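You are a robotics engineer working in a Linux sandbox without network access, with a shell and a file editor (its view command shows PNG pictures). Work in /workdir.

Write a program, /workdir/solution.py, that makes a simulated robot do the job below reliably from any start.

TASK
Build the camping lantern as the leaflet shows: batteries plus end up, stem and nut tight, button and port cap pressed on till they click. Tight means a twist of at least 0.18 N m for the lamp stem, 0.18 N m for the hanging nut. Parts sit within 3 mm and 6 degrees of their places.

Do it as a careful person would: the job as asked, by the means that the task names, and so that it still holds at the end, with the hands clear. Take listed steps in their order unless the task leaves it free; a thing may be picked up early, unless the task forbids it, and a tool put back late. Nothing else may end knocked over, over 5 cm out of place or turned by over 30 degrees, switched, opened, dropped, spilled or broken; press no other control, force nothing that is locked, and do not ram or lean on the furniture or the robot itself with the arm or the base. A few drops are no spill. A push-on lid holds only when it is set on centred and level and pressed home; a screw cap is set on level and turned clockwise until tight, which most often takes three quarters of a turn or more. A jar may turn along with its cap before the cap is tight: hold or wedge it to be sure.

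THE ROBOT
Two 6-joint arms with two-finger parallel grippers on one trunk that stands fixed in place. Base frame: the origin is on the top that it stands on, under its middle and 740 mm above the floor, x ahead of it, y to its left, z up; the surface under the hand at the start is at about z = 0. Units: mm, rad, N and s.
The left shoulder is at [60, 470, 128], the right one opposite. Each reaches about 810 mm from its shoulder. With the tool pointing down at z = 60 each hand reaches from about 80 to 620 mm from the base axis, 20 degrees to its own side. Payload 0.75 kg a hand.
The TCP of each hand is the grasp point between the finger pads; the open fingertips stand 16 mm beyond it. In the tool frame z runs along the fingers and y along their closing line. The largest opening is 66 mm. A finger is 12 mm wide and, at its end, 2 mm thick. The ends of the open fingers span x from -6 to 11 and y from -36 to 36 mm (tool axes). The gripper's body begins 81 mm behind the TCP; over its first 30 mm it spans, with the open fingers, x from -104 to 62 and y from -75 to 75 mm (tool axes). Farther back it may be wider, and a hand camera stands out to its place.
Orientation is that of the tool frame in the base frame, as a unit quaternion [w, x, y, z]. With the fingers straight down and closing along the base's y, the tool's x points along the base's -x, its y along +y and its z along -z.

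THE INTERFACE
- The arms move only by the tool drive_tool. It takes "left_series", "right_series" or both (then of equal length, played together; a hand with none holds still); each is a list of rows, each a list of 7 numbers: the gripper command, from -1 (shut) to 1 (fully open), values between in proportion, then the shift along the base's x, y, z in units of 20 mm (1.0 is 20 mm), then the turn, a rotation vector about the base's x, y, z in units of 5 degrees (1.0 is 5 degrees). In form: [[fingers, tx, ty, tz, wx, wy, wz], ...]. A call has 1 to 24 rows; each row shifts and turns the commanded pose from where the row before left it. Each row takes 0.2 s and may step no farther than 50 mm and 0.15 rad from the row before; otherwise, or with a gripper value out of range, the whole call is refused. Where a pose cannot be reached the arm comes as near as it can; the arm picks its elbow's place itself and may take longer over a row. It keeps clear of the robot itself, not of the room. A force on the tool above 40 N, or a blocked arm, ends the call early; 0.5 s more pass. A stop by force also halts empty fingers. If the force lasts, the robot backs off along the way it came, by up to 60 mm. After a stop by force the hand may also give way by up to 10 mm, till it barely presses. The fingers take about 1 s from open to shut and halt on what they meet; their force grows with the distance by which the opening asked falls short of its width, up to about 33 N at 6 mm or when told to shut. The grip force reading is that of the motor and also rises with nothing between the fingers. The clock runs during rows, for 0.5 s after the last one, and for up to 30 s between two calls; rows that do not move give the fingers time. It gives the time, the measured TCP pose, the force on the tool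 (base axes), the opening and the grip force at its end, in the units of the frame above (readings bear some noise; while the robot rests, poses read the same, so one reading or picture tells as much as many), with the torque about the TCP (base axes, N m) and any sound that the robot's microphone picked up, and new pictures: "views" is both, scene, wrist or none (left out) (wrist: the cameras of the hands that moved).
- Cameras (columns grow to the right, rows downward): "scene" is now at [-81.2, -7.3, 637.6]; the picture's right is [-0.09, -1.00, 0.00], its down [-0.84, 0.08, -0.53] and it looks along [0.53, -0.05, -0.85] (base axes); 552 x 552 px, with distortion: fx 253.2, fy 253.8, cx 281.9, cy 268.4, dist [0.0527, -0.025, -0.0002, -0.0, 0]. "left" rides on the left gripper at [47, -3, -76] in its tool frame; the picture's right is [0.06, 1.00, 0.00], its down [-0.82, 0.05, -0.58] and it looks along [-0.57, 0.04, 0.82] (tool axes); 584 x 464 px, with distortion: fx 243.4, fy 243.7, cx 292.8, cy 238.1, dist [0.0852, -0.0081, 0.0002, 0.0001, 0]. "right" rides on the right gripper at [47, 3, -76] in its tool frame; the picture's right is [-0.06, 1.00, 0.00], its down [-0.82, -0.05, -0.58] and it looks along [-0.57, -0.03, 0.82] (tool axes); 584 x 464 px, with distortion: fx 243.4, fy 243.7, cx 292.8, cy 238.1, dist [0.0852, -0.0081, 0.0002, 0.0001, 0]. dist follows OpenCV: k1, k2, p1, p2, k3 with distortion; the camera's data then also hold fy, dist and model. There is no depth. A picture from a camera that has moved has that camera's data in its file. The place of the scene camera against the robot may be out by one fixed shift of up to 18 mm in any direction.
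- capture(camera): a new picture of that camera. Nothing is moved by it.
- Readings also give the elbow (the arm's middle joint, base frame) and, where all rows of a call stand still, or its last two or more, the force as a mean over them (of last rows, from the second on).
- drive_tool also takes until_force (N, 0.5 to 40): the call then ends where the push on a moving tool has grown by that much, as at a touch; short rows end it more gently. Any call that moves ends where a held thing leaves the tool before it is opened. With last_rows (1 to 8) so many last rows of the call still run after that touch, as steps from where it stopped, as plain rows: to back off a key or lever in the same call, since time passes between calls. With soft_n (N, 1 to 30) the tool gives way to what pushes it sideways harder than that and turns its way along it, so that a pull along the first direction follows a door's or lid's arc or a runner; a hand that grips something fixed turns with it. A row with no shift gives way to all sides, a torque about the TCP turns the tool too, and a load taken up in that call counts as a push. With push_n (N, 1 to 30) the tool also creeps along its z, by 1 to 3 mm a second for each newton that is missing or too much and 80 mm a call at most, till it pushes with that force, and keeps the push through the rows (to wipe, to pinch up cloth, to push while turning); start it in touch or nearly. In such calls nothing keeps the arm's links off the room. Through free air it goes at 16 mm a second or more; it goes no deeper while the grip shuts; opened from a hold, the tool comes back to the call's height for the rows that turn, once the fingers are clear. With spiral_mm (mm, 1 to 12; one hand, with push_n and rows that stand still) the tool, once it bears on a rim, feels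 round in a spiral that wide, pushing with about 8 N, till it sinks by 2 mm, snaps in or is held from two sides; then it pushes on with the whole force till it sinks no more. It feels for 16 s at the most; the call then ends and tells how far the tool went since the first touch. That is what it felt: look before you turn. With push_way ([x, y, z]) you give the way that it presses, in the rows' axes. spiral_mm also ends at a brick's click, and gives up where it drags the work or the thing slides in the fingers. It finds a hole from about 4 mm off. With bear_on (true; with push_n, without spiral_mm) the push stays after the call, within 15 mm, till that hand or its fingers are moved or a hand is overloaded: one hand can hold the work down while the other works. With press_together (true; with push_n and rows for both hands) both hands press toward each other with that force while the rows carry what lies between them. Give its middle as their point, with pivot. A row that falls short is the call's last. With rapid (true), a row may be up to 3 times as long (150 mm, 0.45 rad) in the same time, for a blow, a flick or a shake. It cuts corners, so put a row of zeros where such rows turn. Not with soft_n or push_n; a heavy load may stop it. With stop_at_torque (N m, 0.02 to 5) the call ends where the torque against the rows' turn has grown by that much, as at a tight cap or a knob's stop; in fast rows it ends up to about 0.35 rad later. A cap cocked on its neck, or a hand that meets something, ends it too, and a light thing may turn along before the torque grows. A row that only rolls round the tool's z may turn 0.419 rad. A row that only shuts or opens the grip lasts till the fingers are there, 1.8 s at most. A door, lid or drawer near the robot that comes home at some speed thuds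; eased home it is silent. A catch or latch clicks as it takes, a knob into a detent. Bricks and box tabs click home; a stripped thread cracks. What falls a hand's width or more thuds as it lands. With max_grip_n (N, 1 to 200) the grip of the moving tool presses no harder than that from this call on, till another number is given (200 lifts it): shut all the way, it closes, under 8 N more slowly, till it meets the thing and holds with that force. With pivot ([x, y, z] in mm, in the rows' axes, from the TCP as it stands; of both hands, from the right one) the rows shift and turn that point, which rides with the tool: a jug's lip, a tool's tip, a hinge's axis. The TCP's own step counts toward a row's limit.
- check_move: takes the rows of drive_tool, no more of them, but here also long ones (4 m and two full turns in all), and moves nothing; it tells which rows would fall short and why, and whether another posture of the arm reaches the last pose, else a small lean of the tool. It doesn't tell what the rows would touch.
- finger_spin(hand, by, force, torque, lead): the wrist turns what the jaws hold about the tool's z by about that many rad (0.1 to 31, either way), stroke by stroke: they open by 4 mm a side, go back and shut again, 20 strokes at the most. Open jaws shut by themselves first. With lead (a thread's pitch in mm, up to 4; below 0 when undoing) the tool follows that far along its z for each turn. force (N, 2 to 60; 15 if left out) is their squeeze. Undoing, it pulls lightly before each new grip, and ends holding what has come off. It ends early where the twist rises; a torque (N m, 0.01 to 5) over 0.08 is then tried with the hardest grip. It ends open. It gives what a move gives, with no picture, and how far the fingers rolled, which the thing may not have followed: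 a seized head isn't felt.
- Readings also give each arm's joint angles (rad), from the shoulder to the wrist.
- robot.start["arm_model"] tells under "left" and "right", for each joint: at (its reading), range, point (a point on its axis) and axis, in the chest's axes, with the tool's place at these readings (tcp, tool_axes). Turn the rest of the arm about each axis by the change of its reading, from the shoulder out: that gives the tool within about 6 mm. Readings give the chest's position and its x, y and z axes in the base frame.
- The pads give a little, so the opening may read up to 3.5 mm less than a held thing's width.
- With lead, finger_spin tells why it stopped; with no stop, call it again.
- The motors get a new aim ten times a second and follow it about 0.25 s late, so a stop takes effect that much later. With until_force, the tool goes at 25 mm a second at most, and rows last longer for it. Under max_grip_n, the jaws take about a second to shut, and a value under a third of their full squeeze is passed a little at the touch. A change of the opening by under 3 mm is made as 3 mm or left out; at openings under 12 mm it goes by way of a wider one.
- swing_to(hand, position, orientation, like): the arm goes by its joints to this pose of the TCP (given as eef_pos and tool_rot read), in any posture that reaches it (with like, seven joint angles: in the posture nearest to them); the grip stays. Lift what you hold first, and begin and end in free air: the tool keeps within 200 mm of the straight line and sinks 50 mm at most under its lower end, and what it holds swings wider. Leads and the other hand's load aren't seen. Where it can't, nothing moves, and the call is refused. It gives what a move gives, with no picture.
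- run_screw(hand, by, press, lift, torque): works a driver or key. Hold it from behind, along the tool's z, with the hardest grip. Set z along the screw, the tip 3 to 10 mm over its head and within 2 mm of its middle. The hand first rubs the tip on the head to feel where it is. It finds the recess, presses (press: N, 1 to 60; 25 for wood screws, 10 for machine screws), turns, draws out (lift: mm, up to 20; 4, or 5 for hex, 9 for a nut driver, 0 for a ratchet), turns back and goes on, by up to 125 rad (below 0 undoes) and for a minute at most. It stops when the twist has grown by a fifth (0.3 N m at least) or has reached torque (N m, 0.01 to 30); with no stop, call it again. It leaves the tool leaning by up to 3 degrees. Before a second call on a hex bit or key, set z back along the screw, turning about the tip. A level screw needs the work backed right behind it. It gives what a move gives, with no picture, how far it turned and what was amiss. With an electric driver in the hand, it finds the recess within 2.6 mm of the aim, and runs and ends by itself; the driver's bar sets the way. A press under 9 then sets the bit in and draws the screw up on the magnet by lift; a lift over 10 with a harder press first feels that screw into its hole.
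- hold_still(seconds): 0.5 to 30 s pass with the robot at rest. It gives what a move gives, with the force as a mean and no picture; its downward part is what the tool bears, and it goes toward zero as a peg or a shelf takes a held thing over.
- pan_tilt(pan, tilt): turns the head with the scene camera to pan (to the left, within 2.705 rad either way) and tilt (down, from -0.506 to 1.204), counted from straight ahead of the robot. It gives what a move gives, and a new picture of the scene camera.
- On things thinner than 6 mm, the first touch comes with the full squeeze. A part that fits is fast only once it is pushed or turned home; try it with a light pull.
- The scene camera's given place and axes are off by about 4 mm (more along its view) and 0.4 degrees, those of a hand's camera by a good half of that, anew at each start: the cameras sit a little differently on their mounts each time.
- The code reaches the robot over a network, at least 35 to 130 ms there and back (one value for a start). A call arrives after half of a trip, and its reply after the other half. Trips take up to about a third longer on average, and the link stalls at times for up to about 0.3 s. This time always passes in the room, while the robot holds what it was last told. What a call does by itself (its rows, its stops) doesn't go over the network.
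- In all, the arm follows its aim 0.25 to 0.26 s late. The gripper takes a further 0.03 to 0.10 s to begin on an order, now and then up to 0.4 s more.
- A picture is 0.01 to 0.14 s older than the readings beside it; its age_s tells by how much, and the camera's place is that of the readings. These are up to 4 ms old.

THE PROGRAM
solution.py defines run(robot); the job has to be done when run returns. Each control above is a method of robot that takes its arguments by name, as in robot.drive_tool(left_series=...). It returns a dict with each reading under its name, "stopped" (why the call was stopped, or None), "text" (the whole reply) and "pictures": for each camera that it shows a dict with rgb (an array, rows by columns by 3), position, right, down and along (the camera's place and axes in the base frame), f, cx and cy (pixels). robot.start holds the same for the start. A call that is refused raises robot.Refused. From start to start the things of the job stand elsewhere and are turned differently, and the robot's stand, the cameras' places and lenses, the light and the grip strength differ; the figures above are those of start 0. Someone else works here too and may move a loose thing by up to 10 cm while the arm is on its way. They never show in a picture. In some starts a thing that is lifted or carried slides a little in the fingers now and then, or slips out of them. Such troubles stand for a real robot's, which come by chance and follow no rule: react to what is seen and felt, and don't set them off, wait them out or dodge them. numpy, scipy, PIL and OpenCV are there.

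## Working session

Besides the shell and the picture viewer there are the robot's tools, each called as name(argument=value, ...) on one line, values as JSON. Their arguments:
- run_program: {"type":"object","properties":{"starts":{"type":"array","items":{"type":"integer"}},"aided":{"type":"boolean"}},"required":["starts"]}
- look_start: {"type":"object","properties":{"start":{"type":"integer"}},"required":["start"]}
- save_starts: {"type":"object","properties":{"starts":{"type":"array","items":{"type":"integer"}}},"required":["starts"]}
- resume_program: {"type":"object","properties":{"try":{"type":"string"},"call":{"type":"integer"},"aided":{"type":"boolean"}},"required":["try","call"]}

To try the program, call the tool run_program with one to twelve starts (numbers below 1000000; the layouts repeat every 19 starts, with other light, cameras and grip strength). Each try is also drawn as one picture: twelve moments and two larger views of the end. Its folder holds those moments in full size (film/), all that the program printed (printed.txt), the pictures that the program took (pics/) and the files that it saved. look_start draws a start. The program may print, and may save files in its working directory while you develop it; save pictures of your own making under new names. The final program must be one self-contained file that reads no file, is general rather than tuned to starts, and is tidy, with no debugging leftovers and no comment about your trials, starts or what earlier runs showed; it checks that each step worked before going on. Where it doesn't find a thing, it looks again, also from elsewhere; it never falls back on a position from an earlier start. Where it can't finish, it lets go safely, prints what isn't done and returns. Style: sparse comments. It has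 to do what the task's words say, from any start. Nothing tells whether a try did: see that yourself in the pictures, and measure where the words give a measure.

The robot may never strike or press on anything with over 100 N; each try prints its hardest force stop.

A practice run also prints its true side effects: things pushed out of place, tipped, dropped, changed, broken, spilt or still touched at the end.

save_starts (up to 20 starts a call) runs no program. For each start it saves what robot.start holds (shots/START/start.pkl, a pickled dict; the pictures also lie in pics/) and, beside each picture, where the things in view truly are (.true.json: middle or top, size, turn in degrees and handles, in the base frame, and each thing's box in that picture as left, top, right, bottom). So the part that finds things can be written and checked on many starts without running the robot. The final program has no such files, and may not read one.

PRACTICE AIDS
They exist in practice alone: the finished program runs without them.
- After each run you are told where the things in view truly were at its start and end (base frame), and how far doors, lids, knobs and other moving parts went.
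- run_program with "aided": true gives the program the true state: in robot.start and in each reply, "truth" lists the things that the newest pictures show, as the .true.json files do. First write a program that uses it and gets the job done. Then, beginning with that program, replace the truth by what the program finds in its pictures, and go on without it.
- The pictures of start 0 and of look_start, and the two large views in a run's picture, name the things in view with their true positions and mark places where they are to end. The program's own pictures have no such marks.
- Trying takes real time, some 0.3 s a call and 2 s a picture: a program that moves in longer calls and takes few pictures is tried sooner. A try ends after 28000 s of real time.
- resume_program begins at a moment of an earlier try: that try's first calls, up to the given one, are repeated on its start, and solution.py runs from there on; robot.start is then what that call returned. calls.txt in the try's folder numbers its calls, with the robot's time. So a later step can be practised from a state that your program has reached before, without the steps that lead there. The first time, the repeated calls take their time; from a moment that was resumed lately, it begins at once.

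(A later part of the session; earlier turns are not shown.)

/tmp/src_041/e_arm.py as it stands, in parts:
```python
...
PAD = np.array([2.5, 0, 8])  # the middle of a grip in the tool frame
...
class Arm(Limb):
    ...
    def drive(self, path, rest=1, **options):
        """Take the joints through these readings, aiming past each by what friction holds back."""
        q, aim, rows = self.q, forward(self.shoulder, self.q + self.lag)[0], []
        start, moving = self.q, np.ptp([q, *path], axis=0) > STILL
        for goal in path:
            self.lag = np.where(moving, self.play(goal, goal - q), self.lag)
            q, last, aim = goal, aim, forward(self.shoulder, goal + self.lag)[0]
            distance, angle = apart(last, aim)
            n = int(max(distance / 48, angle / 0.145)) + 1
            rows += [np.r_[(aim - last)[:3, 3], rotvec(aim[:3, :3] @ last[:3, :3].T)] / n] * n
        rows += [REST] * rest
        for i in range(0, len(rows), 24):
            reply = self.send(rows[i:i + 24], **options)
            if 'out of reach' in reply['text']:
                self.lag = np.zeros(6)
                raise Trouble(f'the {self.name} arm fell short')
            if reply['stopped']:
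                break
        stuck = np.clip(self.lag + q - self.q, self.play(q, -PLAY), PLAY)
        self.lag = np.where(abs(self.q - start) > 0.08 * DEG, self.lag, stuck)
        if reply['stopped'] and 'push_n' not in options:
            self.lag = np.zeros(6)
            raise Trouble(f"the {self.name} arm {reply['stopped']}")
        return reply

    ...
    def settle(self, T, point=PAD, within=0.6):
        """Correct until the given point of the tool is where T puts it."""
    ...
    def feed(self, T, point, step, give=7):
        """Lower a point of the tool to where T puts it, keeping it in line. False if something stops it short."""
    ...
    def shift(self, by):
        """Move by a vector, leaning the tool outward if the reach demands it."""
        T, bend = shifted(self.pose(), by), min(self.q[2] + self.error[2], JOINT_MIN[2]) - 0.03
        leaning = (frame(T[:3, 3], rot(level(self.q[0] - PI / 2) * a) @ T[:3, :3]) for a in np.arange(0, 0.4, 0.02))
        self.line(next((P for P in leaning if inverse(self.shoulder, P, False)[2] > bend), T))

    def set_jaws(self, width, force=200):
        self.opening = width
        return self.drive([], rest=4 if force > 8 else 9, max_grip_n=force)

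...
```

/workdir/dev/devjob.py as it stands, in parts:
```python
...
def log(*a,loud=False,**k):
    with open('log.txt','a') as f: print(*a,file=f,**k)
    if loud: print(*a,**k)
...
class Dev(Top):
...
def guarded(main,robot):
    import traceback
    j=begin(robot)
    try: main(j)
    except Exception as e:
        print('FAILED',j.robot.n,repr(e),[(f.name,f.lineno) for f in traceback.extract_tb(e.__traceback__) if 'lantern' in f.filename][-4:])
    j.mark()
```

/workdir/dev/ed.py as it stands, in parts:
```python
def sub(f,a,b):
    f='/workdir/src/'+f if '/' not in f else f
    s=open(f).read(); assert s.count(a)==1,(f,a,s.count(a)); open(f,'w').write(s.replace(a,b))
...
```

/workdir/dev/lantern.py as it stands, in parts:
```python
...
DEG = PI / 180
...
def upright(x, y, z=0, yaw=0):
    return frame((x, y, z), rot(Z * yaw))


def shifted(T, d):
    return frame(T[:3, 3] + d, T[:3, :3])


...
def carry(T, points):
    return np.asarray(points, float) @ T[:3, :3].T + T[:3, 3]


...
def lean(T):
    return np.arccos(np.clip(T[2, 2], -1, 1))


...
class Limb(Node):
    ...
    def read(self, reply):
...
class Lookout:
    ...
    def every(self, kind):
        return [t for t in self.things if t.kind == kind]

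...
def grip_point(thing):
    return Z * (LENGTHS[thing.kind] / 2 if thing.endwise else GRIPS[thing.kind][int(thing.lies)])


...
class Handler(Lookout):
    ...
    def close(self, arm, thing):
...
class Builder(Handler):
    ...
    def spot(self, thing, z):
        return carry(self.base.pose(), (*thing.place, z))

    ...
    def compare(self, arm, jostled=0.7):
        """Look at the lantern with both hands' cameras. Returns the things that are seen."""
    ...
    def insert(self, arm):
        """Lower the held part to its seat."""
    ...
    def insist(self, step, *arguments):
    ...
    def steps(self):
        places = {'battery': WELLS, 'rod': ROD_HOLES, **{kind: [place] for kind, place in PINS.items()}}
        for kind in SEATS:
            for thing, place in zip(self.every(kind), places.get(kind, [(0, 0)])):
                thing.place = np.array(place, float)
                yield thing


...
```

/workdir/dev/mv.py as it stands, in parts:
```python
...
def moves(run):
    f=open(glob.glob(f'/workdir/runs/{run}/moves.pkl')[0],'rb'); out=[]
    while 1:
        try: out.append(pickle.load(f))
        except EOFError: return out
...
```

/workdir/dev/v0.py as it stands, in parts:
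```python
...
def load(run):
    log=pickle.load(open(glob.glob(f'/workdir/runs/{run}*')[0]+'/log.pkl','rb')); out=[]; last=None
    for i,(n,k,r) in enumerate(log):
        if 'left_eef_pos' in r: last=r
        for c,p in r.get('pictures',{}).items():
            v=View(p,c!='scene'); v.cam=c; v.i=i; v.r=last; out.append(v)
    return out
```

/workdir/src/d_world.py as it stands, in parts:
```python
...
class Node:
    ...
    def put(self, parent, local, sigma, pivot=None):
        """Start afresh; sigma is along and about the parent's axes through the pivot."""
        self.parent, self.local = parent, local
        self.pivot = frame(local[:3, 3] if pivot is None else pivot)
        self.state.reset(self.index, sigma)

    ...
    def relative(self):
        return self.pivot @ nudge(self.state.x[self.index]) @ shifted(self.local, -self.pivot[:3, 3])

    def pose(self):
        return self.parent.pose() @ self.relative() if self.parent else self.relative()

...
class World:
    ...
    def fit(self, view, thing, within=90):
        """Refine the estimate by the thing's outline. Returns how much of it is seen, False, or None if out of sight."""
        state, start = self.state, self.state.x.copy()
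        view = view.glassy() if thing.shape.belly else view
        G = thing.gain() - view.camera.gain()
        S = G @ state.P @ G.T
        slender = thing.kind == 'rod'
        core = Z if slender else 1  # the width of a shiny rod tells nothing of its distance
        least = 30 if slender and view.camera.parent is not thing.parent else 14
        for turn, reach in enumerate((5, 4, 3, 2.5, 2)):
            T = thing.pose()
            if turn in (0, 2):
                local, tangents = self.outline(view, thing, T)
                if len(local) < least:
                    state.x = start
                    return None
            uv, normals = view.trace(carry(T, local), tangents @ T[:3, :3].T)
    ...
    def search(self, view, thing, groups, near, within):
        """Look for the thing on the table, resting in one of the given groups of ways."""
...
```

```bash
cd /workdir; cat src/h_build.py src/i_run.py
```

```text
# ---------------------------------------------------------------- building

SEATS = {  # heights of a part's foot: clear of what it goes on, where fits begin, as far as it is lowered, and home
    'button': (48, [48], 44, 41.5), 'cap': (48, [48], 44, 41.5), 'battery': (40, [40], 11, 12), 'cover': (100, [80], 41, 42),
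    'stem': (100, [100], 94, 88), 'seal': (225, [], 85, 86), 'diffuser': (225, [168], 87.5, 88),
    'globe': (225, [88], 82, 78), 'rod': (72, [40], 23, 20), 'reflector': (225, [225, 178], 171, 171.5),
    'hood': (225, [214, 180], 171.5, 172), 'nut': (225, [225], 221, 211)}
PITCHES = {'seal': [50]}
FREE_STROKES = {'stem': 3, 'nut': 5}
TIGHT = 0.33


class Builder(Handler):
    """The steps of the leaflet."""

    def spot(self, thing, z):
        return carry(self.base.pose(), (*thing.place, z))

    def foot(self, thing):
        return carry(inv(self.base.pose()), thing.at)

    def surroundings(self, arm, thing):
        return arm.obstacles([thing] + self.every('stem') * (thing.kind == 'seal'), alone=True)

    def plan(self, thing, T):
        """The arm, azimuth and pitch with which a part at T is best taken so that it can be fitted."""
        top, _, low, _ = SEATS[thing.kind]
        seat, best, chosen = self.spot(thing, low) + grip_point(thing), np.inf, None
        for arm in self.arms:
            cloud = self.surroundings(arm, thing)
            if thing.lies:
                yaw = bearing(T[:3, 2])
                ways = [([yaw], p, p + 90) for p in (-38, -30, -20, -10, 0)] + [([yaw + PI], 50, -40)]
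            else:
                ways = [(self.azimuths(arm, T[:3, 3]), p, p) for p in PITCHES.get(thing.kind, (0, 10, 20, 30, 40, -10, -20))]
            for azimuths, before, after in ways:
                cost = (abs(before) + abs(after) + 8 * (thing.kind == 'rod') * max(10 - after, 0)) * DEG
                first, take = min((self.taking(arm, thing, a, before * DEG, cloud, T), a) for a in azimuths)
                if cost + first + 1 < best:
                    second = min(self.effort(arm, grip(thing.kind, seat, a, after * DEG), top - low + 20,
                                             GRIPS[thing.kind][2] + 12, cloud) for a in self.azimuths(arm, seat))
                    if cost + first + second < best:
                        best, chosen = cost + first + second, (arm, take, before * DEG)
        return chosen

    def handy(self, point, margin=0):
        """Whether one hand can screw the nut onto a lantern there, the other help, and the rods be brought to its far side."""
        reach = [norm((point - arm.shoulder)[:2]) + margin for arm in self.arms]
        return min(reach) < 492 and max(reach) < 560 and reach[int(self.rack.at[1] < 0)] < 522 and point[0] > 160 + margin

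    def corridor(self, T):
        """Poses that the base may take on its way to T, as its console swings round to trail behind."""
        now = self.base.pose()
        swing = np.cross(now[:3, 1], unit(T[:3, 3] - now[:3, 3]))[2]
        return [now] + [T @ upright(0, 0, 0, a) for a in np.linspace(min(swing, 0) - 0.5, max(swing, 0) + 0.5, 5)]

    def loose(self, thing):
        return bool(thing) and thing.kind in SEATS and not thing.parent

    def draw_near(self):
        """Bring the base within good reach, clearing parts from its way if need be."""
        for _ in range(7):
            if self.handy(self.base.at):
                return
            goals = [(self.hindering(self.base, 12, *self.corridor(T)), T) for T in self.places(self.base) if self.handy(T[:3, 3], 12)]
            in_way, T = min(goals, key=lambda goal: sum(1 if self.loose(thing) else 99 for thing in goal[0]))
            if not in_way:
                self.move(self.base, [T for in_way, T in goals if not in_way])
            elif not any(self.clear_away(thing, 160, T, self.base.pose()) for thing in filter(self.loose, in_way)):
                return

    def compare(self, arm, jostled=0.7):
        """Look at the lantern with both hands' cameras. Returns the things that are seen."""
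        self.world.state.loosen(self.base.index, jostled * JOSTLE)
        seen = {t for a in (arm, self.other(arm)) for t, there in self.look(a, self.base)[1].items() if there}
        if not any(self.base in (t, t.parent) for t in seen):
            self.base.found = False
            raise Trouble('the base is not where it was')
        return seen

    def insert(self, arm):
        """Lower the held part to its seat."""
        thing, helper = arm.load, self.other(arm)
        top, fits, low, _ = SEATS[thing.kind]
        force = 27 if thing.kind == 'globe' else 7  # the globe drives the seal home
        slender = thing.kind == 'rod'  # it turns in the fingers if its foot is rubbed about
        seat, cloud = self.spot(thing, low), self.surroundings(arm, thing)
        cost, azimuth = min((self.effort(arm, self.holding(arm, seat, a), top - low + 20, arm.width + 10, cloud), a)
                            for a in self.azimuths(arm, seat))
        if cost == np.inf:
            self.lay_aside(arm)
            raise Trouble(f'the {thing.kind} was badly held')

        def at(z, turn=0):
            return self.holding(arm, self.spot(thing, z) + aside, azimuth + turn)

        def lower(z, step, give=7):
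            return arm.feed(at(z), thing.relative()[:3, 3], step, give)

        def enter(fit):
            lower(fit + 11, 12)
            if fit == first:
                self.compare(arm)
            across, doubt = thing.doubt(self.base)
            if slender and doubt > 0.47:
                with contextlib.suppress(NoWay):
                    self.post(helper, self.spot(thing, fit), work, across)
                    self.compare(arm, 0)
            if lower(max(fit - 4, low), 2, force) or not fits:
                return True
            for turn in (0.15, -0.15, 0) * (thing.kind == 'hood'):  # this sweeps leaning rods under its rim
                if thing.at[2] > fit - 2.5:
                    arm.line(at(thing.at[2], turn), push_n=4, push_way=[0, 0, -1])
            if thing.at[2] > fit - 2.5 and not slender:
                arm.push(force + 1, spiral_mm=3 + attempt)
            return fit - 2.5 > thing.at[2] > DECK * (thing.kind in PINS)  # a cap that seems lower has slid in the fingers

        def withdraw(z):
            arm.shift(Z * (z - thing.at[2]))
            self.world.state.loosen(thing.index, 3 * SLIDE)
            self.compare(arm)
        first, aside = max(fits + [low + 3]), 0
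        work = [at(z) for z in np.linspace(low, top + 30, 6)]
        self.post(helper, self.spot(thing, 0.8 * first), work)
        arm.travel(at(top + 20))
        self.compare(arm)
        for fit in fits or [first]:
            for attempt in itertools.count():
                if enter(fit):
                    break
                withdraw(fit + 22 if attempt < 3 else top + 20)
                if attempt == 3:
                    raise Trouble(f'the {thing.kind} does not go on')
                aside = level(2.4 * attempt) * 0.5 * attempt
        for harder in (force + 3, 26) if fits and not lower(low, 8, force) and not slender else ():
            if thing.at[2] > low + 3:
                arm.push(harder, spiral_mm=3)
        if thing.kind == 'globe':
            arm.push(force)
            for aside in (0, *4 * level(np.arange(4) * PI / 2), 0, 0):  # rocking it levels the seal
                arm.line(at(thing.at[2]), push_n=force - 4, push_way=[0, 0, -1])
            arm.relax()
        if slender:
            self.compare(arm)
        if fits and (thing.at[2] > low + 5 or slender and norm(self.foot(thing)[:2] - thing.place) > 9):
            withdraw(top + 20)
            raise Trouble(f'the {thing.kind} does not go home')

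    def fetch(self, thing):
        """Take a part up so that it can be fitted. Failing that, move it to a better place, or a neighbour away from it."""
        turns = (0, -45, 45, -90, 90, -135, 135, 180) if thing.lies else (0,)
        for self.keep_out in KEEP_OUT:
            thing.endwise = False
            way = self.plan(thing, thing.pose())
            if not way and thing.lies and thing.kind in ('diffuser', 'globe', 'rod'):
                thing.swap_ends()
                way = self.plan(thing, thing.pose())
            if way:
                return self.pick(way[0], thing, *way[1:])
            better = (T for T in self.places(thing, turns, 60) if not self.hindering(thing, 45, T) and self.plan(thing, T))
            if self.loose(thing) and self.move(thing, better):
                raise Trouble(f'the {thing.kind} had to be moved')
        neighbours = [t for margin in (15, 40, 70) for t in self.hindering(thing, margin, thing.pose())]
        nearest = next(filter(self.loose, neighbours), None)
        if not (nearest and self.clear_away(nearest, 120, thing.pose()) or self.loose(thing) and self.shove(thing)):
            if self.base in neighbours:
                self.shove(self.base)
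        raise Trouble(f'the {thing.kind} is hard to get at')

    def leave(self, arm):
        thing = arm.load
        z = SEATS['globe'][3] if thing.kind == 'globe' else thing.at[2]
        self.release(arm)
        thing.put(self.base, upright(*thing.place, z), np.array([0.7, 0.7, 2, 0.025, 0.025, 0]))
        thing.fitted = True

    def balance(self, arm):
        """Leave the held rod standing straight in its hole, taking it again if it tips."""
        rod = arm.load
        for attempt in range(5):
            point = carry(rod.relative(), grip_point(rod))

            def over(z):
                return shifted(arm.pose(), self.spot(rod, z) + grip_point(rod) - carry(arm.pose(), point))
            arm.settle(over(21.5), point, 0.5)
            arm.feed(over(19.3), point, 1.5, 3)
            self.leave(arm)
            if rod not in self.compare(arm, 1) or lean(rod.pose()) < 1.2 * DEG or attempt == 4:
                return
            arm.set_jaws(30)
            arm.settle(shifted(arm.pose(), carry(rod.pose(), grip_point(rod)) - carry(arm.pose(), PAD)), within=1)
            self.close(arm, rod)

    def put_on(self, thing):
        if not thing.held:
            self.fetch(thing)
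        arm, self.clicks, thing.strokes = thing.parent, 0, 0
        self.insert(arm)
        (self.balance if thing.kind == 'rod' else self.leave)(arm)
        if thing.kind == 'globe':
            self.one('seal').put(self.base, upright(0, 0, thing.at[2] - 8), np.array([0.3, 0.3, 2, 0.01, 0.01, 0]))
        arm.shift(Z * 30)
        self.confirm(arm, thing)

    def confirm(self, arm, thing):
        """Make sure that a part has stayed on the lantern: if it doesn't show there, look for it on the table."""
        seen = self.compare(arm, 2.5)
        print(thing.kind, thing in seen, (self.foot(thing) - (*thing.place, 0)).round(1), round(lean(thing.pose()) / DEG, 1))
        arm.shift(Z * 15 + 45 * np.cross(Z, arm.pose()[:3, 1]) * (thing.kind == 'seal'))
        if thing not in seen and thing.kind != 'globe':
            thing.found, thing.tumbled = False, True
            self.survey()
            thing.found, thing.fitted = True, thing.parent is self.base
            if not thing.fitted:
                raise Trouble(f'the {thing.kind} fell off')

    def approach(self, thing, z, rise, width, pitches):
        """Bring the better placed hand to rise above a height on a fitted part. Returns its arm, azimuth and pitch."""
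        point, ways = self.spot(thing, z), []
        for arm in self.arms:
            cloud = arm.obstacles([thing], alone=True)
            ways += [(self.effort(arm, tool_at(point, a, p * DEG), rise, width, cloud) + 3 * p * DEG
                      + apart(arm.pose(), tool_at(point, a, p * DEG))[1] / 3 + norm(point - arm.shoulder) / 200, arm, a, p * DEG)
                     for a in self.azimuths(arm, point) for p in pitches]
        cost, arm, azimuth, pitch = min(ways, key=lambda way: way[0])
        if cost == np.inf:
            raise Trouble(f'no hand gets at the fitted {thing.kind}')
        self.post(self.other(arm), self.spot(thing, 0.8 * z), [tool_at(point + Z * h, azimuth, pitch) for h in (0, rise)])
        arm.set_jaws(width)
        arm.travel(tool_at(point + Z * rise, azimuth, pitch))
        self.compare(arm)
        return arm, azimuth, pitch

    def press(self, thing):
        """Press the button or the cap with shut fingertips till it clicks."""
        arm, azimuth, pitch = self.approach(thing, 66, 30, 0, (0, 10, 20))
        arm.settle(shifted(tool_at(self.spot(thing, 76), azimuth, pitch), -8 * pitch * level(azimuth)), within=1)
        arm.push(30 if thing.strokes else 28)
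        arm.shift(Z * 40)
        thing.strokes += 1
        if self.clicks:
            return thing.put(self.base, upright(*thing.place, SEATS[thing.kind][3]), np.array([0.4, 0.4, 0.7, 0.01, 0.01, 0]))
        self.confirm(arm, thing)
        if thing.strokes < 3:
            raise Trouble(f'the {thing.kind} did not click')
        print(f'The {thing.kind} was pressed three times, but no click was heard.')

    def brace(self, arm, work):
        """Hold the base down with the idle hand's fingertips, clear of the other hand's poses of work."""
        worker, best, chosen = self.other(arm), -np.inf, None
        fixed = arm.obstacles([self.base], alone=True)
        moving = np.vstack([worker.cloud(inverse(worker.shoulder, T, False)) for T in work])
        for side, pitch, turn, roll in itertools.product(range(4), (30, 40, 50, 60), range(-60, 61, 20), (0, -1, 1)):
            point = carry(self.base.pose(), (58 + 3 * (side == 3)) * level(side * PI / 2) + Z * DECK)
            R = heading(arm.outward(point) + turn * DEG, pitch * DEG) @ rot(Z * roll * PI / 2)
            T = frame(point - R @ (5, 0, 16), R)
            q = arm.joints(T)
            if q is not None and q[4] > 0.35 and arm.joints(shifted(T, Z * 15 - 30 * R[:, 2])) is not None:
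                merit = min(arm.clearance(q, fixed, 0), 6) * 5 - abs(turn) / 20 - pitch / 20 + 30
                if merit > best and (merit := merit - max(30 - arm.clearance(q, moving, 0), 0)) > best:
                    best, chosen = merit, T
        if chosen is None:
            raise Trouble('no hand can hold the base')
        arm.opening = 0
        arm.travel(shifted(chosen, Z * 15 - 30 * chosen[:3, 2]))
        arm.line(shifted(chosen, Z * 8))
        arm.settle(shifted(chosen, Z * 5), within=1)
        arm.drive([], rest=8, push_n=12, push_way=[0, 0, -1], bear_on=True)

    def twist(self, arm, angle, rows, **options):
        """Roll the wrist clockwise by an angle a row. Returns the torque against it and whether it was stopped."""
        axis = arm.reading[:3, 2]
        reply = arm.send([np.r_[0, 0, 0, axis * angle]] * rows + [REST] * 3, **options)
        return -axis @ reply[arm.name + '_torque'], bool(reply['stopped'])

    def stroke(self, arm, pace):
        """Turn as far as the wrist allows, and gently once it gets stiff. True when the thread is tight."""
        while arm.q[5] < 2.7 - pace:
            torque, stopped = self.twist(arm, pace, min(int((2.75 - arm.q[5]) / pace), 21), stop_at_torque=0.1, push_n=3)
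            for _ in range(20 * (stopped or torque > 0.15)):
                if arm.q[5] < 2.95 and self.twist(arm, 0.015, 1)[0] > TIGHT:
                    return True
        return False

    def screw(self, thing):
        height, _, width, _ = GRIPS[thing.kind]
        arm = self.approach(thing, thing.at[2] + height, 30, width + 14, (0,))[0]
        helper = self.other(arm)
        arm.line(grip(thing.kind, self.spot(thing, thing.at[2] + height + 3), bearing(-arm.pose()[:3, 0]), 0))
        self.brace(helper, [arm.pose() @ upright(0, 0, 10, a) for a in np.arange(0, 2 * PI, 0.4)])
        tight, there = False, True
        for _ in range(11):
            thing.put(self.base, upright(0, 0, thing.at[2]), np.array([0.2, 0.2, 1.5, 0.003, 0.003, 0]))
            self.twist(arm, (-2.7 - arm.q[5]) / 15, 15)
            self.world.state.loosen(self.base.index, 2 * JOSTLE)
            self.look(arm, self.base)
            arm.settle(grip(thing.kind, carry(thing.pose(), Z * height), bearing(-arm.pose()[:3, 0]), 0))
            arm.set_jaws(0)
            if there := arm.width > width - 6:
                thing.strokes += 1
                tight = self.stroke(arm, 0.26 if thing.strokes <= FREE_STROKES[thing.kind] else 0.1)
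            arm.set_jaws(width + 13)
            arm.shift(Z * 12)
            if tight or not there:
                break
        helper.shift(Z * 30 - 30 * helper.pose()[:3, 2])
        thing.put(self.base, upright(0, 0, SEATS[thing.kind][3] + 1), np.array([0.2, 0.2, 3, 0.003, 0.003, 0]))
        arm.shift(Z * 30)
        if not tight:
            self.confirm(arm, thing)
            raise Trouble(f'the {thing.kind} does not get tight')

    def install(self, thing):
        for arm in self.arms:
            if arm.load and (arm.load is not thing or thing.endwise or thing.tumbled):
                self.lay_aside(arm)
        if self.failures and not self.one('cover').fitted:
            self.base.found = False
        self.survey()
        thing.tumbled |= self.failures >= 3 and self.loose(thing)
        for wanted in [self.base] + [self.rack] * (thing.parent is self.rack) + [thing]:
            if not wanted.found or wanted.tumbled and not wanted.parent:
                self.hunt(wanted)
        if not self.one('battery').fitted and not thing.held:
            self.draw_near()
        if not thing.fitted:
            self.put_on(thing)
        finish = {'button': self.press, 'cap': self.press, 'stem': self.screw, 'nut': self.screw}
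        if thing.kind in finish:
            finish[thing.kind](thing)

    def recover(self):
        """Open a hand that has lost its load or was stopped at work, and see whether the load fell back into the rack."""
        for arm in self.arms:
            if (thing := arm.load) and not arm.held_width:
                self.release(arm, 24)
                thing.found, thing.tumbled = thing.source[0] is self.rack, True
                if thing.found:
                    thing.put(*thing.source, WOBBLE if thing.kind == 'rod' else 5 * JOSTLE)
                    thing.found = bool(self.look(arm, self.rack)[1].get(thing))
                arm.shift(Z * 40)
            elif not arm.load and not arm.opening and arm.width > 3:
                arm.set_jaws(arm.width + 14)

    def insist(self, step, *arguments):
        for attempt in itertools.count():
            self.failures = min(attempt, 4)
            try:
                self.recover()
                return step(*arguments)
            except Trouble:
                if attempt == 8:
                    raise

    def withdraw(self):
        for arm in self.arms:
            if arm.load:
                self.lay_aside(arm)
        for arm in sorted(self.arms, key=lambda arm: -arm.at[2]):
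            self.park(arm)

    def steps(self):
        places = {'battery': WELLS, 'rod': ROD_HOLES, **{kind: [place] for kind, place in PINS.items()}}
        for kind in SEATS:
            for thing, place in zip(self.every(kind), places.get(kind, [(0, 0)])):
                thing.place = np.array(place, float)
                yield thing


def run(robot):
    builder = Builder(robot)
    parts = list(builder.steps())
    try:
        builder.insist(builder.wake)
        for arm in builder.arms:
            builder.insist(builder.calibrate, arm)
        while parts:
            builder.insist(builder.install, parts[0])
            parts.pop(0)
    except Trouble as trouble:
        print(f"Stopped because {trouble}. Not done: {', '.join(part.kind for part in parts)}.")
    try:
        builder.insist(builder.withdraw)
    except Trouble as trouble:
        print(f'The hands could not be cleared away: {trouble}.')
```

```bash
cd /workdir; cat dev/sol_full.py; echo ------; cat dev/devjob.py; echo -----; cat dev/ed.py; cat dev/lg.py; cat /tmp/t8.py; ls runs | tail -15; df -h /workdir | tail -1
```

```text
import sys; sys.path.insert(0,'/workdir/dev')
from devjob import *
import re
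ST=int(re.search(r'start(\d+)',os.getcwd())[1])
DROPS={}.get(ST,[])
SHOVES={59:['cap','battery','nut'],47:['stem']}.get(ST,[])
_fetch=Dev.fetch
def fetch(j,t):
    if t.kind in SHOVES:
        SHOVES.remove(t.kind); j.shove(t if j.loose(t) else j.base); raise Trouble('test shove')
    _fetch(j,t)
    if t.kind in DROPS:
        DROPS.remove(t.kind); arm=t.parent; log(j.robot.n,'TEST DROP',t.kind,loud=True)
        if t.kind!='battery': arm.shift(Z*40); arm.shift(30*level(arm.q[0]+2.2))
        arm.opening=arm.width+5; arm.shift(Z*15+20*level(arm.q[0]+2.2)*(t.kind!='battery')); arm.set_jaws(66); arm.shift(Z*20); arm.held_width=0; raise Trouble('test drop')
Dev.fetch=fetch
def main(j):
    lantern.Builder=lambda robot:j
    lantern.run(j.robot); log('END',j.robot.n,loud=True)
def run(robot): guarded(main,robot)
------
from dbg import *
import time,os,lantern
def log(*a,loud=False,**k):
    with open('log.txt','a') as f: print(*a,file=f,**k)
    if loud: print(*a,**k)
lantern.print=lambda *a:log(*a,loud=len(a)==1)
class Tap:
    """logs calls; pictures go to png files"""
    def __init__(s,robot,n=0): s.r=robot; s.start=robot.start; s.log=[('start',{},robot.start)]; s.Refused=robot.Refused; s.n=n; s.last=robot.start
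    def __getattr__(s,n):
        if n.startswith('__'): raise AttributeError(n)
        def f(**k):
            s.n+=1; r=getattr(s.r,n)(**k)
            if n=='capture': s.pic=r['pictures'][k['camera']]; s.pic['truth']=r.get('truth')
            else:
                s.last=r
                with open('moves.pkl','ab') as f: pickle.dump((s.n,n,k,{a:b for a,b in r.items() if a not in('pictures',)}),f)
                extra={a:b for a,b in r.items() if not a.startswith(('left','right','chest','head','pictures','text')) and a!='t' and b}
                extra.pop('stops so far',0); extra.pop('truth',0)
                if 'until_force' in k: extra={}; log('~',end='')
                pass
                if extra: log(' ',s.n,n,' '.join(f'{a}: {str(b)[:70 if a=='stopped' else 200]}' for a,b in extra.items() if not a.startswith('stopped ')),loud=any(w in r['text'] for w in ('thud','crack','out of reach')))
            return r
        return f
def show(seen): return ' '.join(f"{'' if ok else '!'}{t.kind[:4]}:{t.support:.2f},{t.surprise:.0f}" for t,ok in seen.items() if ok is not None)
Top=getattr(lantern,'Builder',None) or Handler
class Dev(Top):
    verbose=0
    def __getstate__(s): return {k:v for k,v in s.__dict__.items() if k!='robot'}
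    def picture(s,arm=None):
        v=super().picture(arm); os.makedirs('st',exist_ok=True); p=dict(s.robot.pic); p['rgb']=cv2.imencode('.png',p['rgb'])[1]
        pickle.dump((s,arm and arm.name,p),open(f'st/{s.robot.n:04d}.pkl','wb')); return v
    def look(s,arm=None,*a,**k):
        v,seen=super().look(arm,*a,**k)
        log(' ',s.robot.n,'look',arm.name[0] if arm else 's',show(dict(list(seen.items())[:3])),' '.join('!'+t.kind[:4] for t,ok in list(seen.items())[3:] if ok is False),*[(s.foot(x.load).round(1),round(lean(x.load.pose())/DEG,1),seen.get(x.load),x.width) for x in s.arms if x.load])
        return v,seen
    def mark(s,tag=''):
        pickle.dump(s,open(f'mark{s.robot.n}.pkl','wb')); print('MARK',s.robot.n,tag)
    def say(s,arm,tag,goal=None):
        r=s.robot.last; o=''
        if tag=='dn': print('(%.1f %.1f %.1f F%.0f)'%(*(s.foot(arm.load)-(*goal,0)),r[arm.name+'_ft_force'][2]),end=''); return
        if arm.load:
            B=inv(s.base.pose())@arm.load.pose(); p=B[:3,3].copy()
            if goal is not None: p[:2]-=goal[:2]
            o='foot %s tilt %.1f'%(p.round(1),lean(B)/DEG)
        print(' ',s.robot.n,tag,o,'w %.1f'%arm.width,'F',r[arm.name+'_ft_force'],r['stopped'] or '',r.get('sound') or r.get('sounds') or '')
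def begin(robot): return Dev(Tap(robot))
def resume(robot,run,n):
    j=pickle.load(open(glob.glob(f'/workdir/runs/{run}*/mark{n}.pkl')[0],'rb')); j.robot=Tap(robot,n)
    for t in j.things: t.shape=SHAPES[t.kind]
    for a in j.arms:
        if 'left_eef_pos' in robot.start: a.read(robot.start)
    return j
def moment(run,n):
    """the job before a picture, and the view"""
    j,name,p=pickle.load(open(min(glob.glob(f'/workdir/runs/{run}/st/*.pkl'),key=lambda f:abs(int(f[-8:-4])-n)),'rb')); p['rgb']=cv2.imdecode(p['rgb'],1)
    for t in j.things: t.shape=SHAPES[t.kind]
    j.clicks=0
    for t in j.things: t.__dict__.setdefault('tumbled',False); t.__dict__.setdefault('endwise',False)
    for a in j.arms: a.__dict__.setdefault('opening',66)
    for a in j.arms: a.__dict__.setdefault('home',tool_at(np.array([310,a.shoulder[1]/470*500,290]),.12*a.shoulder[1]/470))
    class R:
        Refused=KeyError
        def capture(s,camera): return {'pictures':{camera:p}}
    for a in j.arms:
        if not hasattr(a,"sag"): a.sag=j.world.state.add(np.zeros(6)); a.lever=np.zeros(6)
    for t in j.things:
        if 'known' in t.__dict__: t.found=t.__dict__.pop('known'); t.fitted=False
    if not j.rack.found and not j.one('stem').parent:
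        for thing, place in zip(j.every('stem') + j.every('rod'), [(0, 0)] + SOCKETS): thing.put(j.rack, upright(*place, RACK_BOARD[5]), np.zeros(6)); thing.found = True
    j.keep_out=KEEP_OUT[0]; j.__dict__.setdefault('failures',0); j.__dict__.setdefault('chance',np.random.default_rng(0))
    j.robot=R(); j.__class__=Top; arm=name and j.arms[name=='right']
    return j,arm
Shape.__reduce__=lambda s:(int,())
_line=Arm.correct
def line(s,T,*a,**k):
    r=_line(s,T,*a,**k); j=s.job
    if s.load and s.load is not j.base and getattr(s.load,'place',None) is not None:
        f=j.foot(s.load)-(*s.load.place,0)
        if norm(f[:2])<30: log('(%.1f %.1f %.1f F%.0f)'%(*f,r[s.name+'_ft_force'][2]),end='')
    return r
Arm.correct=line
def wrapm(name,loud,after=None):
    if not hasattr(Top,name): return
    def f(s,*a,**k):
        d=' '.join(x.kind if isinstance(x,Thing) else x.name[0] if isinstance(x,Arm) else '%.0f'%(x/DEG) if isinstance(x,float) and name=='pick' else '' for x in a)
        log('\n%d %s %s'%(s.robot.n,name,d))
        try: r=getattr(Top,name)(s,*a,**k)
        except Trouble as e: log(s.robot.n,name,d,'TROUBLE',str(e)[:75],loud=not getattr(e,'told',0)); e.told=1; raise
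        log(s.robot.n,name,' '.join(d.split()),after(s,r,*a,**k) if after else '',loud=loud); return r
    setattr(Dev,name,f)
wrapm('pick',0,lambda s,r,arm,t,*a,**k:'w%.1f'%arm.width)
wrapm('move',1,lambda s,r,t,*a:t.at.round())
wrapm('install',0,lambda s,r,t,*a,**k:'%s tilt %.1f'%((s.foot(t)-(*t.place,0)).round(1),lean(t.pose())/DEG))
def twist(s,arm,*a,**k):
    r=Top.twist(s,arm,*a,**k); log('[%.1f %.2f%s z%.1f]'%(arm.q[5]/DEG,r[0],'S'*r[1],arm.at[2]),end=''); return r
Dev.twist=twist
wrapm('hunt',0,lambda s,r,t:'%s lean %.0f yaw %.0f'%(t.middle.round(),lean(t.pose())/DEG,t.yaw/DEG))
for n in ('lay_over','lay_aside'): wrapm(n,1)
wrapm('shove',1,lambda s,r,t,*a:(r,t.at.round()))
_det=Arm.detour
def det(s,*a):
    r=_det(s,*a); log(s.job.robot.n if hasattr(s.job,'robot') and hasattr(s.job.robot,'n') else 0,'detour',s.name[0],r and len(r)); return r
Arm.detour=det
for n in ('post','brace','park','release','approach','survey'): wrapm(n,0)
def guarded(main,robot):
    import traceback
    j=begin(robot)
    try: main(j)
    except Exception as e:
        print('FAILED',j.robot.n,repr(e),[(f.name,f.lineno) for f in traceback.extract_tb(e.__traceback__) if 'lantern' in f.filename][-4:])
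    j.mark()
-----
def sub(f,a,b):
    f='/workdir/src/'+f if '/' not in f else f
    s=open(f).read(); assert s.count(a)==1,(f,a,s.count(a)); open(f,'w').write(s.replace(a,b))
def cut(f,a,b,new):
    """replace from the start of a up to (not including) b"""
    f='/workdir/src/'+f if '/' not in f else f
    s=open(f).read(); assert s.count(a)==1,(f,a,s.count(a)); i=s.index(a); j=s.index(b,i+1) if b else len(s); open(f,'w').write(s[:i]+new+s[j:])
"""lg.py RUN a b [width]: log lines between call numbers"""
import sys,glob,re
f=glob.glob(f'/workdir/runs/{sys.argv[1]}/log.txt')[0]; a,b=int(sys.argv[2]),int(sys.argv[3]); w=int(sys.argv[4]) if len(sys.argv)>4 else 400; n=0
for l in open(f):
    l=re.sub(r"\s*\d+ \w+ truth: .*","",l); l=re.sub(r"truth: .*","",l); l=re.sub(r"\d+ drive_tool stopped.*changed by as.*","~",l)
    m=re.search(r'(?:^|\s)(\d+) [a-z]',l)
    if m: n=int(m[1])
    l=re.sub(r'\s+',' ',l.replace('(array(','').replace(' ,',',')).strip()
    if a<=n<=b and l and not re.match(r'\d+ (post|park|release|approach|brace)[ a-z]*$',l): print(l if len(l)<w else l[:w//3]+' ... '+l[-2*w//3:])
import sys; sys.path.insert(0,'/workdir/dev')
from devjob import *
import re
def tilt(j,r): return (inv(j.base.pose())@r.pose())[:2,2]/DEG
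def sig(j,r): return np.sqrt(np.linalg.eigvalsh(j.world.state.P[np.ix_(r.index[3:5],r.index[3:5])])[-1])/DEG
if __name__=='__main__':
 for d in sorted(glob.glob('/workdir/runs/'+sys.argv[1])):
    run=d.split('/')[-1]; t=open(d+'/log.txt').read(); o=[]
    for m in re.finditer(r'\d+ release (\w) \n\s*(\d+) look \w[^\n]*\n\s*(\d+) look',t):
        j,arm=moment(run,int(m[2])); rods=[r for r in j.every('rod') if r.fitted and norm(carry(r.pose(),Z*150)-arm.at)<25]
        if not rods or not arm: continue
        r=rods[0]; r.put(j.base,upright(*r.place,20),np.array([.5,.5,.5,.035,.035,0]))
        a=j.look(arm,j.base)[1].get(r); j.robot=moment(run,int(m[3]))[0].robot; b=j.look(j.other(arm),j.base)[1].get(r)
        f=lambda v:'-' if v is None else '%.0f'%(v*10)
        w=arm.pose()[:3,:2].T@(r.pose()[:3,2]*(1,1,0))/DEG
        o.append('%s#%d(%.1f %.1f)%s%s%s'%(m[2],j.every('rod').index(r),*w,f(a),f(b),'?%.1f'%sig(j,r) if sig(j,r)>.5 else ''))
    print(run[9:],*o)
040_start53
040_start55
040_start65
041_start35
041_start38
041_start41
041_start43
041_start47
041_start50
041_start51
041_start56
041_start58
041_start59
041_start72
041_start74
/dev/vda        252G   16G   66G  20% /
```

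```bash
cd /workdir/dev; ls ../runs | grep -E '^03[6-9]'; cat > /tmp/q.py <<'E'
import pickle,glob
f=open(glob.glob('/workdir/runs/038_start100/moves.pkl')[0],'rb'); L=[]
while 1:
    try: L.append(pickle.load(f))
    except EOFError: break
print(len(L)); print([ (n,'truth' in r) for n,_,_,r in L[40:70]])
for n,name,k,r in L[40:70]:
    if r.get('truth'): print(n,str(r['truth'])[:900]); break
E
python /tmp/q.py; python - <<'E'
import json,glob
f=sorted(glob.glob('/workdir/shots/0/pics/*scene*.true.json')+glob.glob('/workdir/shots/0/*scene*.true.json'))[0]
d=json.load(open(f)); print(str(d)[:2500])
E
```

```text
036_start0
036_start12
036_start13
036_start18
036_start2
036_start4
036_start7
036_start8
037_start0
037_start13
037_start18
037_start2
037_start3
037_start5
037_start6
037_start7
038_start100
038_start101
038_start102
038_start103
038_start19
038_start22
038_start24
038_start27
038_start28
038_start31
038_start32
038_start36
039_start104
039_start105
039_start106
039_start107
039_start21
039_start25
039_start26
039_start29
039_start30
039_start33
039_start34
039_start46
319
[(58, True), (60, True), (61, True), (62, True), (63, True), (64, True), (65, True), (67, True), (68, True), (69, True), (70, True), (71, True), (72, True), (74, True), (75, True), (77, True), (79, True), (80, True), (82, True), (84, True), (86, True), (87, True), (89, True), (90, True), (91, True), (92, True), (93, True), (95, True), (96, True), (97, True)]
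58 [{'name': 'lantern base', 'centre': [386.0, 32.0, 50.0], 'size': [128.0, 168.0, 100.0], 'yaw': -93.0, 'tilt': 0, 'foot_top_z': [0.0, 100.0]}, {'name': 'large battery', 'centre': [523.0, 226.0, 25.0], 'size': [26.0, 26.0, 50.0], 'yaw': 53.0, 'tilt': 0, 'foot_top_z': [0.0, 51.0]}, {'name': 'guard rod', 'centre': [419.0, 409.0, 88.0], 'size': [6.0, 6.0, 160.0], 'yaw': -106.0, 'tilt': 0, 'foot_top_z': [8.0, 168.0]}, {'name': 'large battery', 'centre': [375.0, 475.0, 25.0], 'size': [26.0, 26.0, 50.0], 'yaw': -31.0, 'tilt': 0, 'foot_top_z': [0.0, 51.0]}, {'name': 'guard rod', 'centre': [460.0, 397.0, 88.0], 'size': [6.0, 6.0, 160.0], 'yaw': -106.0, 'tilt': 0, 'foot_top_z': [8.0, 168.0]}, {'name': 'large battery', 'centre': [485.0, -87.0, 25.0], 'size': [26.0, 26.0, 50.0], 'yaw': -37.0, 'tilt': 0, 'foot_top_z': [0.0, 51.0]}, {'name': 'guard rod', 'centre': [501.0, 384.0, 88.0], 'size': [6.0, 6.
{'time_s': 0.0, 'things': [{'name': 'lantern base', 'centre': [345.0, -82.0, 50.0], 'size': [128.0, 168.0, 100.0], 'yaw': -79.0, 'tilt': 0, 'foot_top_z': [0.0, 100.0], 'box': [268, 229, 313, 284]}, {'name': 'large battery', 'centre': [230.0, 55.0, 25.0], 'size': [26.0, 26.0, 50.0], 'yaw': -58.0, 'tilt': 0, 'foot_top_z': [0.0, 51.0], 'box': [240, 284, 252, 300]}, {'name': 'guard rod', 'centre': [188.0, 276.0, 88.0], 'size': [6.0, 6.0, 160.0], 'yaw': -85.0, 'tilt': 0, 'foot_top_z': [8.0, 168.0], 'box': [131, 286, 160, 313]}, {'name': 'large battery', 'centre': [482.0, -76.0, 25.0], 'size': [26.0, 26.0, 50.0], 'yaw': 81.0, 'tilt': 0, 'foot_top_z': [0.0, 51.0], 'box': [281, 212, 290, 229]}, {'name': 'guard rod', 'centre': [230.0, 280.0, 88.0], 'size': [6.0, 6.0, 160.0], 'yaw': -85.0, 'tilt': 0, 'foot_top_z': [8.0, 168.0], 'box': [135, 268, 162, 298]}, {'name': 'large battery', 'centre': [442.0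, 200.0, 25.0], 'size': [26.0, 26.0, 50.0], 'yaw': 167.0, 'tilt': 0, 'foot_top_z': [0.0, 51.0], 'box': [193, 227, 206, 243]}, {'name': 'guard rod', 'centre': [273.0, 283.0, 88.0], 'size': [6.0, 6.0, 160.0], 'yaw': -85.0, 'tilt': 0, 'foot_top_z': [8.0, 168.0], 'box': [137, 253, 163, 283]}, {'name': 'large battery', 'centre': [331.0, 96.0, 25.0], 'size': [26.0, 26.0, 50.0], 'yaw': -145.0, 'tilt': 0, 'foot_top_z': [0.0, 51.0], 'box': [226, 254, 238, 270]}, {'name': 'guard rod', 'centre': [316.0, 287.0, 88.0], 'size': [6.0, 6.0, 160.0], 'yaw': -85.0, 'tilt': 0, 'foot_top_z': [8.0, 168.0], 'box': [139, 239, 164, 270]}, {'name': 'battery cover', 'centre': [446.0, 74.0, 23.0], 'size': [96.0, 96.0, 46.0], 'yaw': -88.0, 'tilt': 0, 'foot_top_z': [0.0, 46.0], 'box': [224, 220, 255, 249]}, {'name': 'diffuser tube', 'centre': [142.0, 130.0, 37.0], 'size': [36.0, 36.0, 74.0], 'yaw': -80.0, 'tilt': 0, 'foot_top_z': [0.0, 74.0], 'box': [205, 311, 226, 335]}, {'name': 'globe seal', 'centre': [345.0, -464.0, 4.0], 'size': [60.0, 60.0, 8.0], 'yaw': 83.0, 'tilt': 0, 'foot_top_z': [0.0, 8.0], 'box': [403, 242, 424, 259]}, {'name': 'lantern globe', 'centre': [455.0, -290.0, 50.0], 'size': [87.0, 87.0, 100.0], 'yaw': -91.0, 'tilt': 0, 'foot_top_z': [0.0, 100.0], 'box': [339, 199, 368, 235]}, {'name': 'reflector disc', 'centre': [309.0, -289.0, 12.0], 'size': [90.0, 90.0, 24.0], 'yaw': -91.0, 'tilt': 0, 'foot_top_z': [0.0, 24.0], 'box': [346, 250, 376, 275]}, {'name': 'lantern hood', 'centre': [575.0, -440.0, 20.0], 'size': [128.0, 128.0, 40.0], 'yaw': 113.0, 'tilt': 0, 'foot_top_z': [0.0, 40.0]
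```

```bash
cd /workdir/dev; cat > /tmp/q.py <<'E'
import pickle,glob,re
run='038_start22'
f=open(f'/workdir/runs/{run}/moves.pkl','rb'); L=[]
while 1:
    try: L.append(pickle.load(f))
    except EOFError: break
t=open(f'/workdir/runs/{run}/log.txt').read()
n0=int(re.search(r'(\d+) install rod',t)[1]); print(n0)
for n,name,k,r in L:
    if n0+30<n<n0+90:
        rods=[x for x in r.get('truth') or [] if 'rod' in x['name'] and x['centre'][2]>90]
        print(n,[a for a in k if 'series' not in a],r['left_width'],r['left_eef_pos'],r['left_ft_force'][2],[(x['centre'],x['tilt'],x['yaw'],x['foot_top_z']) for x in rods])
E
python /tmp/q.py
```

```text
Traceback (most recent call last):
  File "/tmp/q.py", line 8, in <module>
    n0=int(re.search(r'(\d+) install rod',t)[1]); print(n0)
           ~~~~~~~~~~~~~~~~~~~~~~~~~~~~~~~~~^^^
TypeError: 'NoneType' object is not subscriptable
```

```bash
cd /workdir/dev; grep -c 'install rod' ../runs/038_*/log.txt; r=$(grep -l 'install rod' ../runs/038_*/log.txt | tail -1 | cut -d/ -f3); sed -i "s/038_start22/$r/" /tmp/q.py; python /tmp/q.py | cut -c1-170
```

```text
../runs/038_start100/log.txt:0
../runs/038_start101/log.txt:0
../runs/038_start102/log.txt:0
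../runs/038_start103/log.txt:0
../runs/038_start19/log.txt:0
../runs/038_start22/log.txt:0
../runs/038_start24/log.txt:0
../runs/038_start27/log.txt:0
../runs/038_start28/log.txt:0
../runs/038_start31/log.txt:0
../runs/038_start32/log.txt:0
../runs/038_start36/log.txt:0Traceback (most recent call last):
  File "/tmp/q.py", line 3, in <module>
    f=open(f'/workdir/runs/{run}/moves.pkl','rb'); L=[]
FileNotFoundError: [Errno 2] No such file or directory: '/workdir/runs//moves.pkl'
```

```bash
cd /workdir/dev; cat > /tmp/q.py <<'E'
import pickle,glob,re
run='038_start100'
f=open(f'/workdir/runs/{run}/moves.pkl','rb'); L=[]
while 1:
    try: L.append(pickle.load(f))
    except EOFError: break
last=None
for n,name,k,r in L[20:130]:
    s=[(x['name'][:8],x['centre'],x['tilt']) for x in r.get('truth') or []]
    d=[x for x in s if last and x not in last]
    if d and len(d)<3: print(n,d)
    last=s
E
python /tmp/q.py | head -30; ls ../runs/038_start100/st | head -30 | tr '\n' ' '
```

```text
93 [('large ba', [376.0, 474.0, 84.0], 0)]
95 [('large ba', [371.0, 527.0, 13.0], 90)]
117 [('large ba', [135.0, 250.0, 25.0], 0)]
118 [('large ba', [137.0, 252.0, 83.0], 1)]
120 [('large ba', [137.0, 251.0, 122.0], 1)]
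121 [('large ba', [21.0, 211.0, 13.0], 90)]
146 [('large ba', [524.0, 227.0, 25.0], 0)]
147 [('large ba', [524.0, 226.0, 80.0], 1)]
149 [('large ba', [531.0, 278.0, 13.0], 90)]
172 [('large ba', [484.0, -89.0, 77.0], 1)]
174 [('large ba', [484.0, -89.0, 115.0], 1)]
0007.pkl 0010.pkl 0012.pkl 0015.pkl 0018.pkl 0021.pkl 0024.pkl 0027.pkl 0029.pkl 0032.pkl 0036.pkl 0042.pkl 0045.pkl 0047.pkl 0050.pkl 0053.pkl 0055.pkl 0059.pkl 0066.pkl 0073.pkl 0076.pkl 0078.pkl 0081.pkl 0083.pkl 0085.pkl 0088.pkl 0094.pkl 0099.pkl 0101.pkl 0103.pkl 
```

```bash
cd /workdir/dev; python /tmp/t8.py '041_*' 2>&1 | cut -c1-420
```

```text
35 770#0(-0.1 -0.9)97 826#1(0.5 -0.1)97 880#2(-1.2 -1.6)77 896#2(0.3 -1.9)55 917#2(0.3 0.1)88 1050#3(0.0 0.0)-0?2.0
38 892#0(-0.2 0.0)-8?2.0 948#1(2.3 0.6)97 963#1(0.0 0.1)98 1017#2(-0.7 2.4)60 1033#2(0.5 -0.2)86 1096#3(-0.7 0.5)-9 1108#3(0.4 1.1)-8?1.2 1125#3(-0.3 -0.4)-8?1.2 1139#3(0.9 -0.7)-9
41 888#0(-0.0 -1.0)90 913#0(-2.7 0.0)98 972#1(3.3 -0.2)99 992#1(0.5 -0.1)89 1056#2(0.4 -0.3)87 1124#3(-2.1 0.3)88 1142#3(2.2 1.9)-8 1158#3(-0.2 -2.4)-8?1.7 1173#3(1.1 1.7)-9 1189#3(1.1 2.3)-8
43 848#0(0.2 0.1)88 904#1(0.5 -0.1)87 956#2(0.5 0.0)88 1023#3(0.9 2.8)-8?0.5 1043#3(-0.2 0.7)07?0.7 1062#3(-0.5 -0.7)-8 1081#3(0.3 -0.0)98
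47 798#0(-4.5 -0.4)68 818#0(-0.8 1.2)-8?2.0 835#0(0.0 -0.0)-8?2.0 886#1(0.5 -0.0)98 942#2(-1.2 -0.8)86 962#2(2.0 -1.9)98 979#2(0.3 -1.4)75 997#2(0.7 -2.3)65 1059#3(2.7 1.8)-7 1076#3(0.3 0.1)87
50 794#0(0.2 0.0)97 853#1(-0.0 0.0)99 906#2(-0.2 1.0)6- 919#2(0.7 0.1)9- 972#3(2.6 -1.3)77
51 832#0(1.0 1.4)80 848#0(-0.1 2.0)98 864#0(2.9 0.2)97 884#0(-2.0 0.5)97 903#0(-0.8 1.3)98 967#1(-1.2 1.1)88 1026#2(0.3 0.1)109 1075#3(-1.7 2.2)65 1090#3(0.3 1.0)66 1106#3(-4.7 0.4)7- 1124#3(0.6 0.1)87
56 784#0(-5.1 2.0)66 802#0(-6.9 -0.1)75 816#0(-0.1 0.2)-9?2.0 874#1(-0.4 0.7)98 933#2(0.2 -0.1)79 998#3(0.1 0.1)89
58 816#0(0.4 0.2)89 874#1(0.8 -0.1)9- 930#2(-2.0 -1.9)87 947#2(0.8 -1.1)60 963#2(-1.3 0.9)98 980#2(-0.2 1.8)60 1000#2(1.3 -0.0)60 1061#3(1.6 2.1)-9?2.0
59 863#0(-0.9 2.9)-8?2.0 921#1(-4.1 2.3)60 941#1(0.7 0.0)89 1000#2(0.2 -0.0)98 1056#3(-2.2 -1.2)-7?2.0 1074#3(0.0 0.0)-8?2.0
72 896#0(0.9 -1.4)68 917#0(0.6 -0.0)89 976#1(1.3 -0.5)-7 1517#2(0.7 -0.3)-10?2.0 1534#2(-0.6 0.3)-8?2.0 1551#2(-0.9 -1.4)67 1611#3(-0.5 0.4)6-?0.6
74 855#0(-0.9 2.2)-8?2.0 871#0(0.4 0.2)-8?0.6 927#1(-1.2 -0.3)97 946#1(0.5 1.6)70 965#1(-1.5 -0.6)88 985#1(0.6 -0.2)87 1038#2(0.4 2.6)57 1053#2(-0.1 0.2)70 1070#2(0.3 -0.1)77 1128#3(1.3 0.4)-7?2.0 1145#3(1.9 0.6)-6?2.0 1162#3(2.4 0.8)-7?2.0
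```

```bash
cd /workdir/dev; cat > /tmp/e.py <<'E'
from ed import *
sub('d_world.py',"least = 30 if slender and view.camera.parent is not thing.parent else 14","least = 30 if slender and norm(carry(thing.pose(), 150 * Z) - view.camera.at) > 120 else 14")
sub('e_arm.py',"if reply['stopped'] and 'push_n' not in options:","if reply['stopped'] and path and 'push_n' not in options:")
E
cp /tmp/e.py e_.py; python e_.py; cd ..; python build.py
cat > dev/sol_rod.py <<'E'
import sys; sys.path.insert(0,'/workdir/dev')
from devjob import *
import re
ST=int(re.search(r'start(\d+)',os.getcwd())[1])
rng=np.random.default_rng(ST)
def true(j,rod):
    tr=j.robot.last.get('truth') or []; p=j.spot(rod,100)
    r=[x for x in tr if 'rod' in x['name'] and norm(np.array(x['centre'])-p)<25]; b=[x for x in tr if 'base' in x['name']]
    return r and (r[0]['centre'],r[0]['tilt'],r[0]['yaw'],b and (b[0]['centre'],b[0]['yaw']))
def balance(j,arm):
    rod=arm.load
    for k in range(12):
        depth,style=rng.choice([19.3,21.5,24]),rng.choice(['slack','direct','cage'])
        rec=dict(depth=depth,style=style,n=j.robot.n,rod=j.every('rod').index(rod),seq=[])
        def note(tag): rec['seq'].append((tag,j.robot.n,j.robot.last['t'],arm.reading.copy(),arm.width,j.robot.last[arm.name+'_ft_force'],true(j,rod)))
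        if k: arm.shift(Z*6); j.compare(arm)
        point=carry(rod.relative(),grip_point(rod))
        def over(z): return shifted(arm.pose(),j.spot(rod,z)+grip_point(rod)-carry(arm.pose(),point))
        arm.settle(over(depth+2),point,.5)
        arm.feed(over(depth),point,1.5,3)
        rec['aim']=carry(arm.pose(),point)-j.spot(rod,147); rec['foot']=rod.at-j.spot(rod,0); rec['R']=arm.pose()[:3,:3]
        note('held')
        arm.load=None; rod.put(j.base,upright(*rod.place,20),np.array([.5,.5,.5,.035,.035,0])); rod.fitted=True
        if style=='slack': arm.set_jaws(0,1); note('slack'); arm.set_jaws(17,1); note('open'); arm.drive([],max_grip_n=200); note('w')
        if style=='direct': arm.opening=17; arm.drive([],rest=1); note('open'); arm.drive([]); note('w')
        if style=='cage': arm.opening=9.5; arm.drive([],rest=1); note('cage'); arm.drive([],rest=5); note('cage'); arm.opening=17; arm.drive([]); note('open')
        arm.set_jaws(36); note('wide')
        seen=j.compare(arm,1); arm.drive([]); note('end')
        rec['est']=rod.middle-j.spot(rod,100); rec['lean']=lean(rod.pose())/DEG; rec['seen']=rod in seen
        with open('exp.pkl','ab') as f: pickle.dump(rec,f)
        if k<11:
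            arm.settle(shifted(arm.pose(),carry(rod.pose(),grip_point(rod))-carry(arm.pose(),PAD)),within=1)
            j.close(arm,rod)
Dev.balance=balance
def main(j):
    parts=[p for p in j.steps() if p.kind=='rod'][:2]
    j.insist(j.wake)
    for a in j.arms: j.insist(j.calibrate,a)
    for p in parts: j.insist(j.install,p)
    j.insist(j.withdraw); log('END',j.robot.n,loud=True)
def run(robot): guarded(main,robot)
E
cp dev/sol_rod.py solution.py; grep -L 'move base' runs/041_*/log.txt
```

```text
1997 lines
runs/041_start58/log.txt
```

```bash
cd /workdir; grep -c 'move base' runs/041_*/log.txt | tr '\n' ' '; grep -h 'move base' runs/041_start5[01]/log.txt
```

```text
runs/041_start35/log.txt:2 runs/041_start38/log.txt:2 runs/041_start41/log.txt:2 runs/041_start43/log.txt:4 runs/041_start47/log.txt:2 runs/041_start50/log.txt:2 runs/041_start51/log.txt:2 runs/041_start56/log.txt:2 runs/041_start58/log.txt:0 runs/041_start59/log.txt:2 runs/041_start72/log.txt:2 runs/041_start74/log.txt:2 31 move base 
53 move base [243.  44.  -0.]
89 move base 
115 move base [240.  46.  -0.]
```

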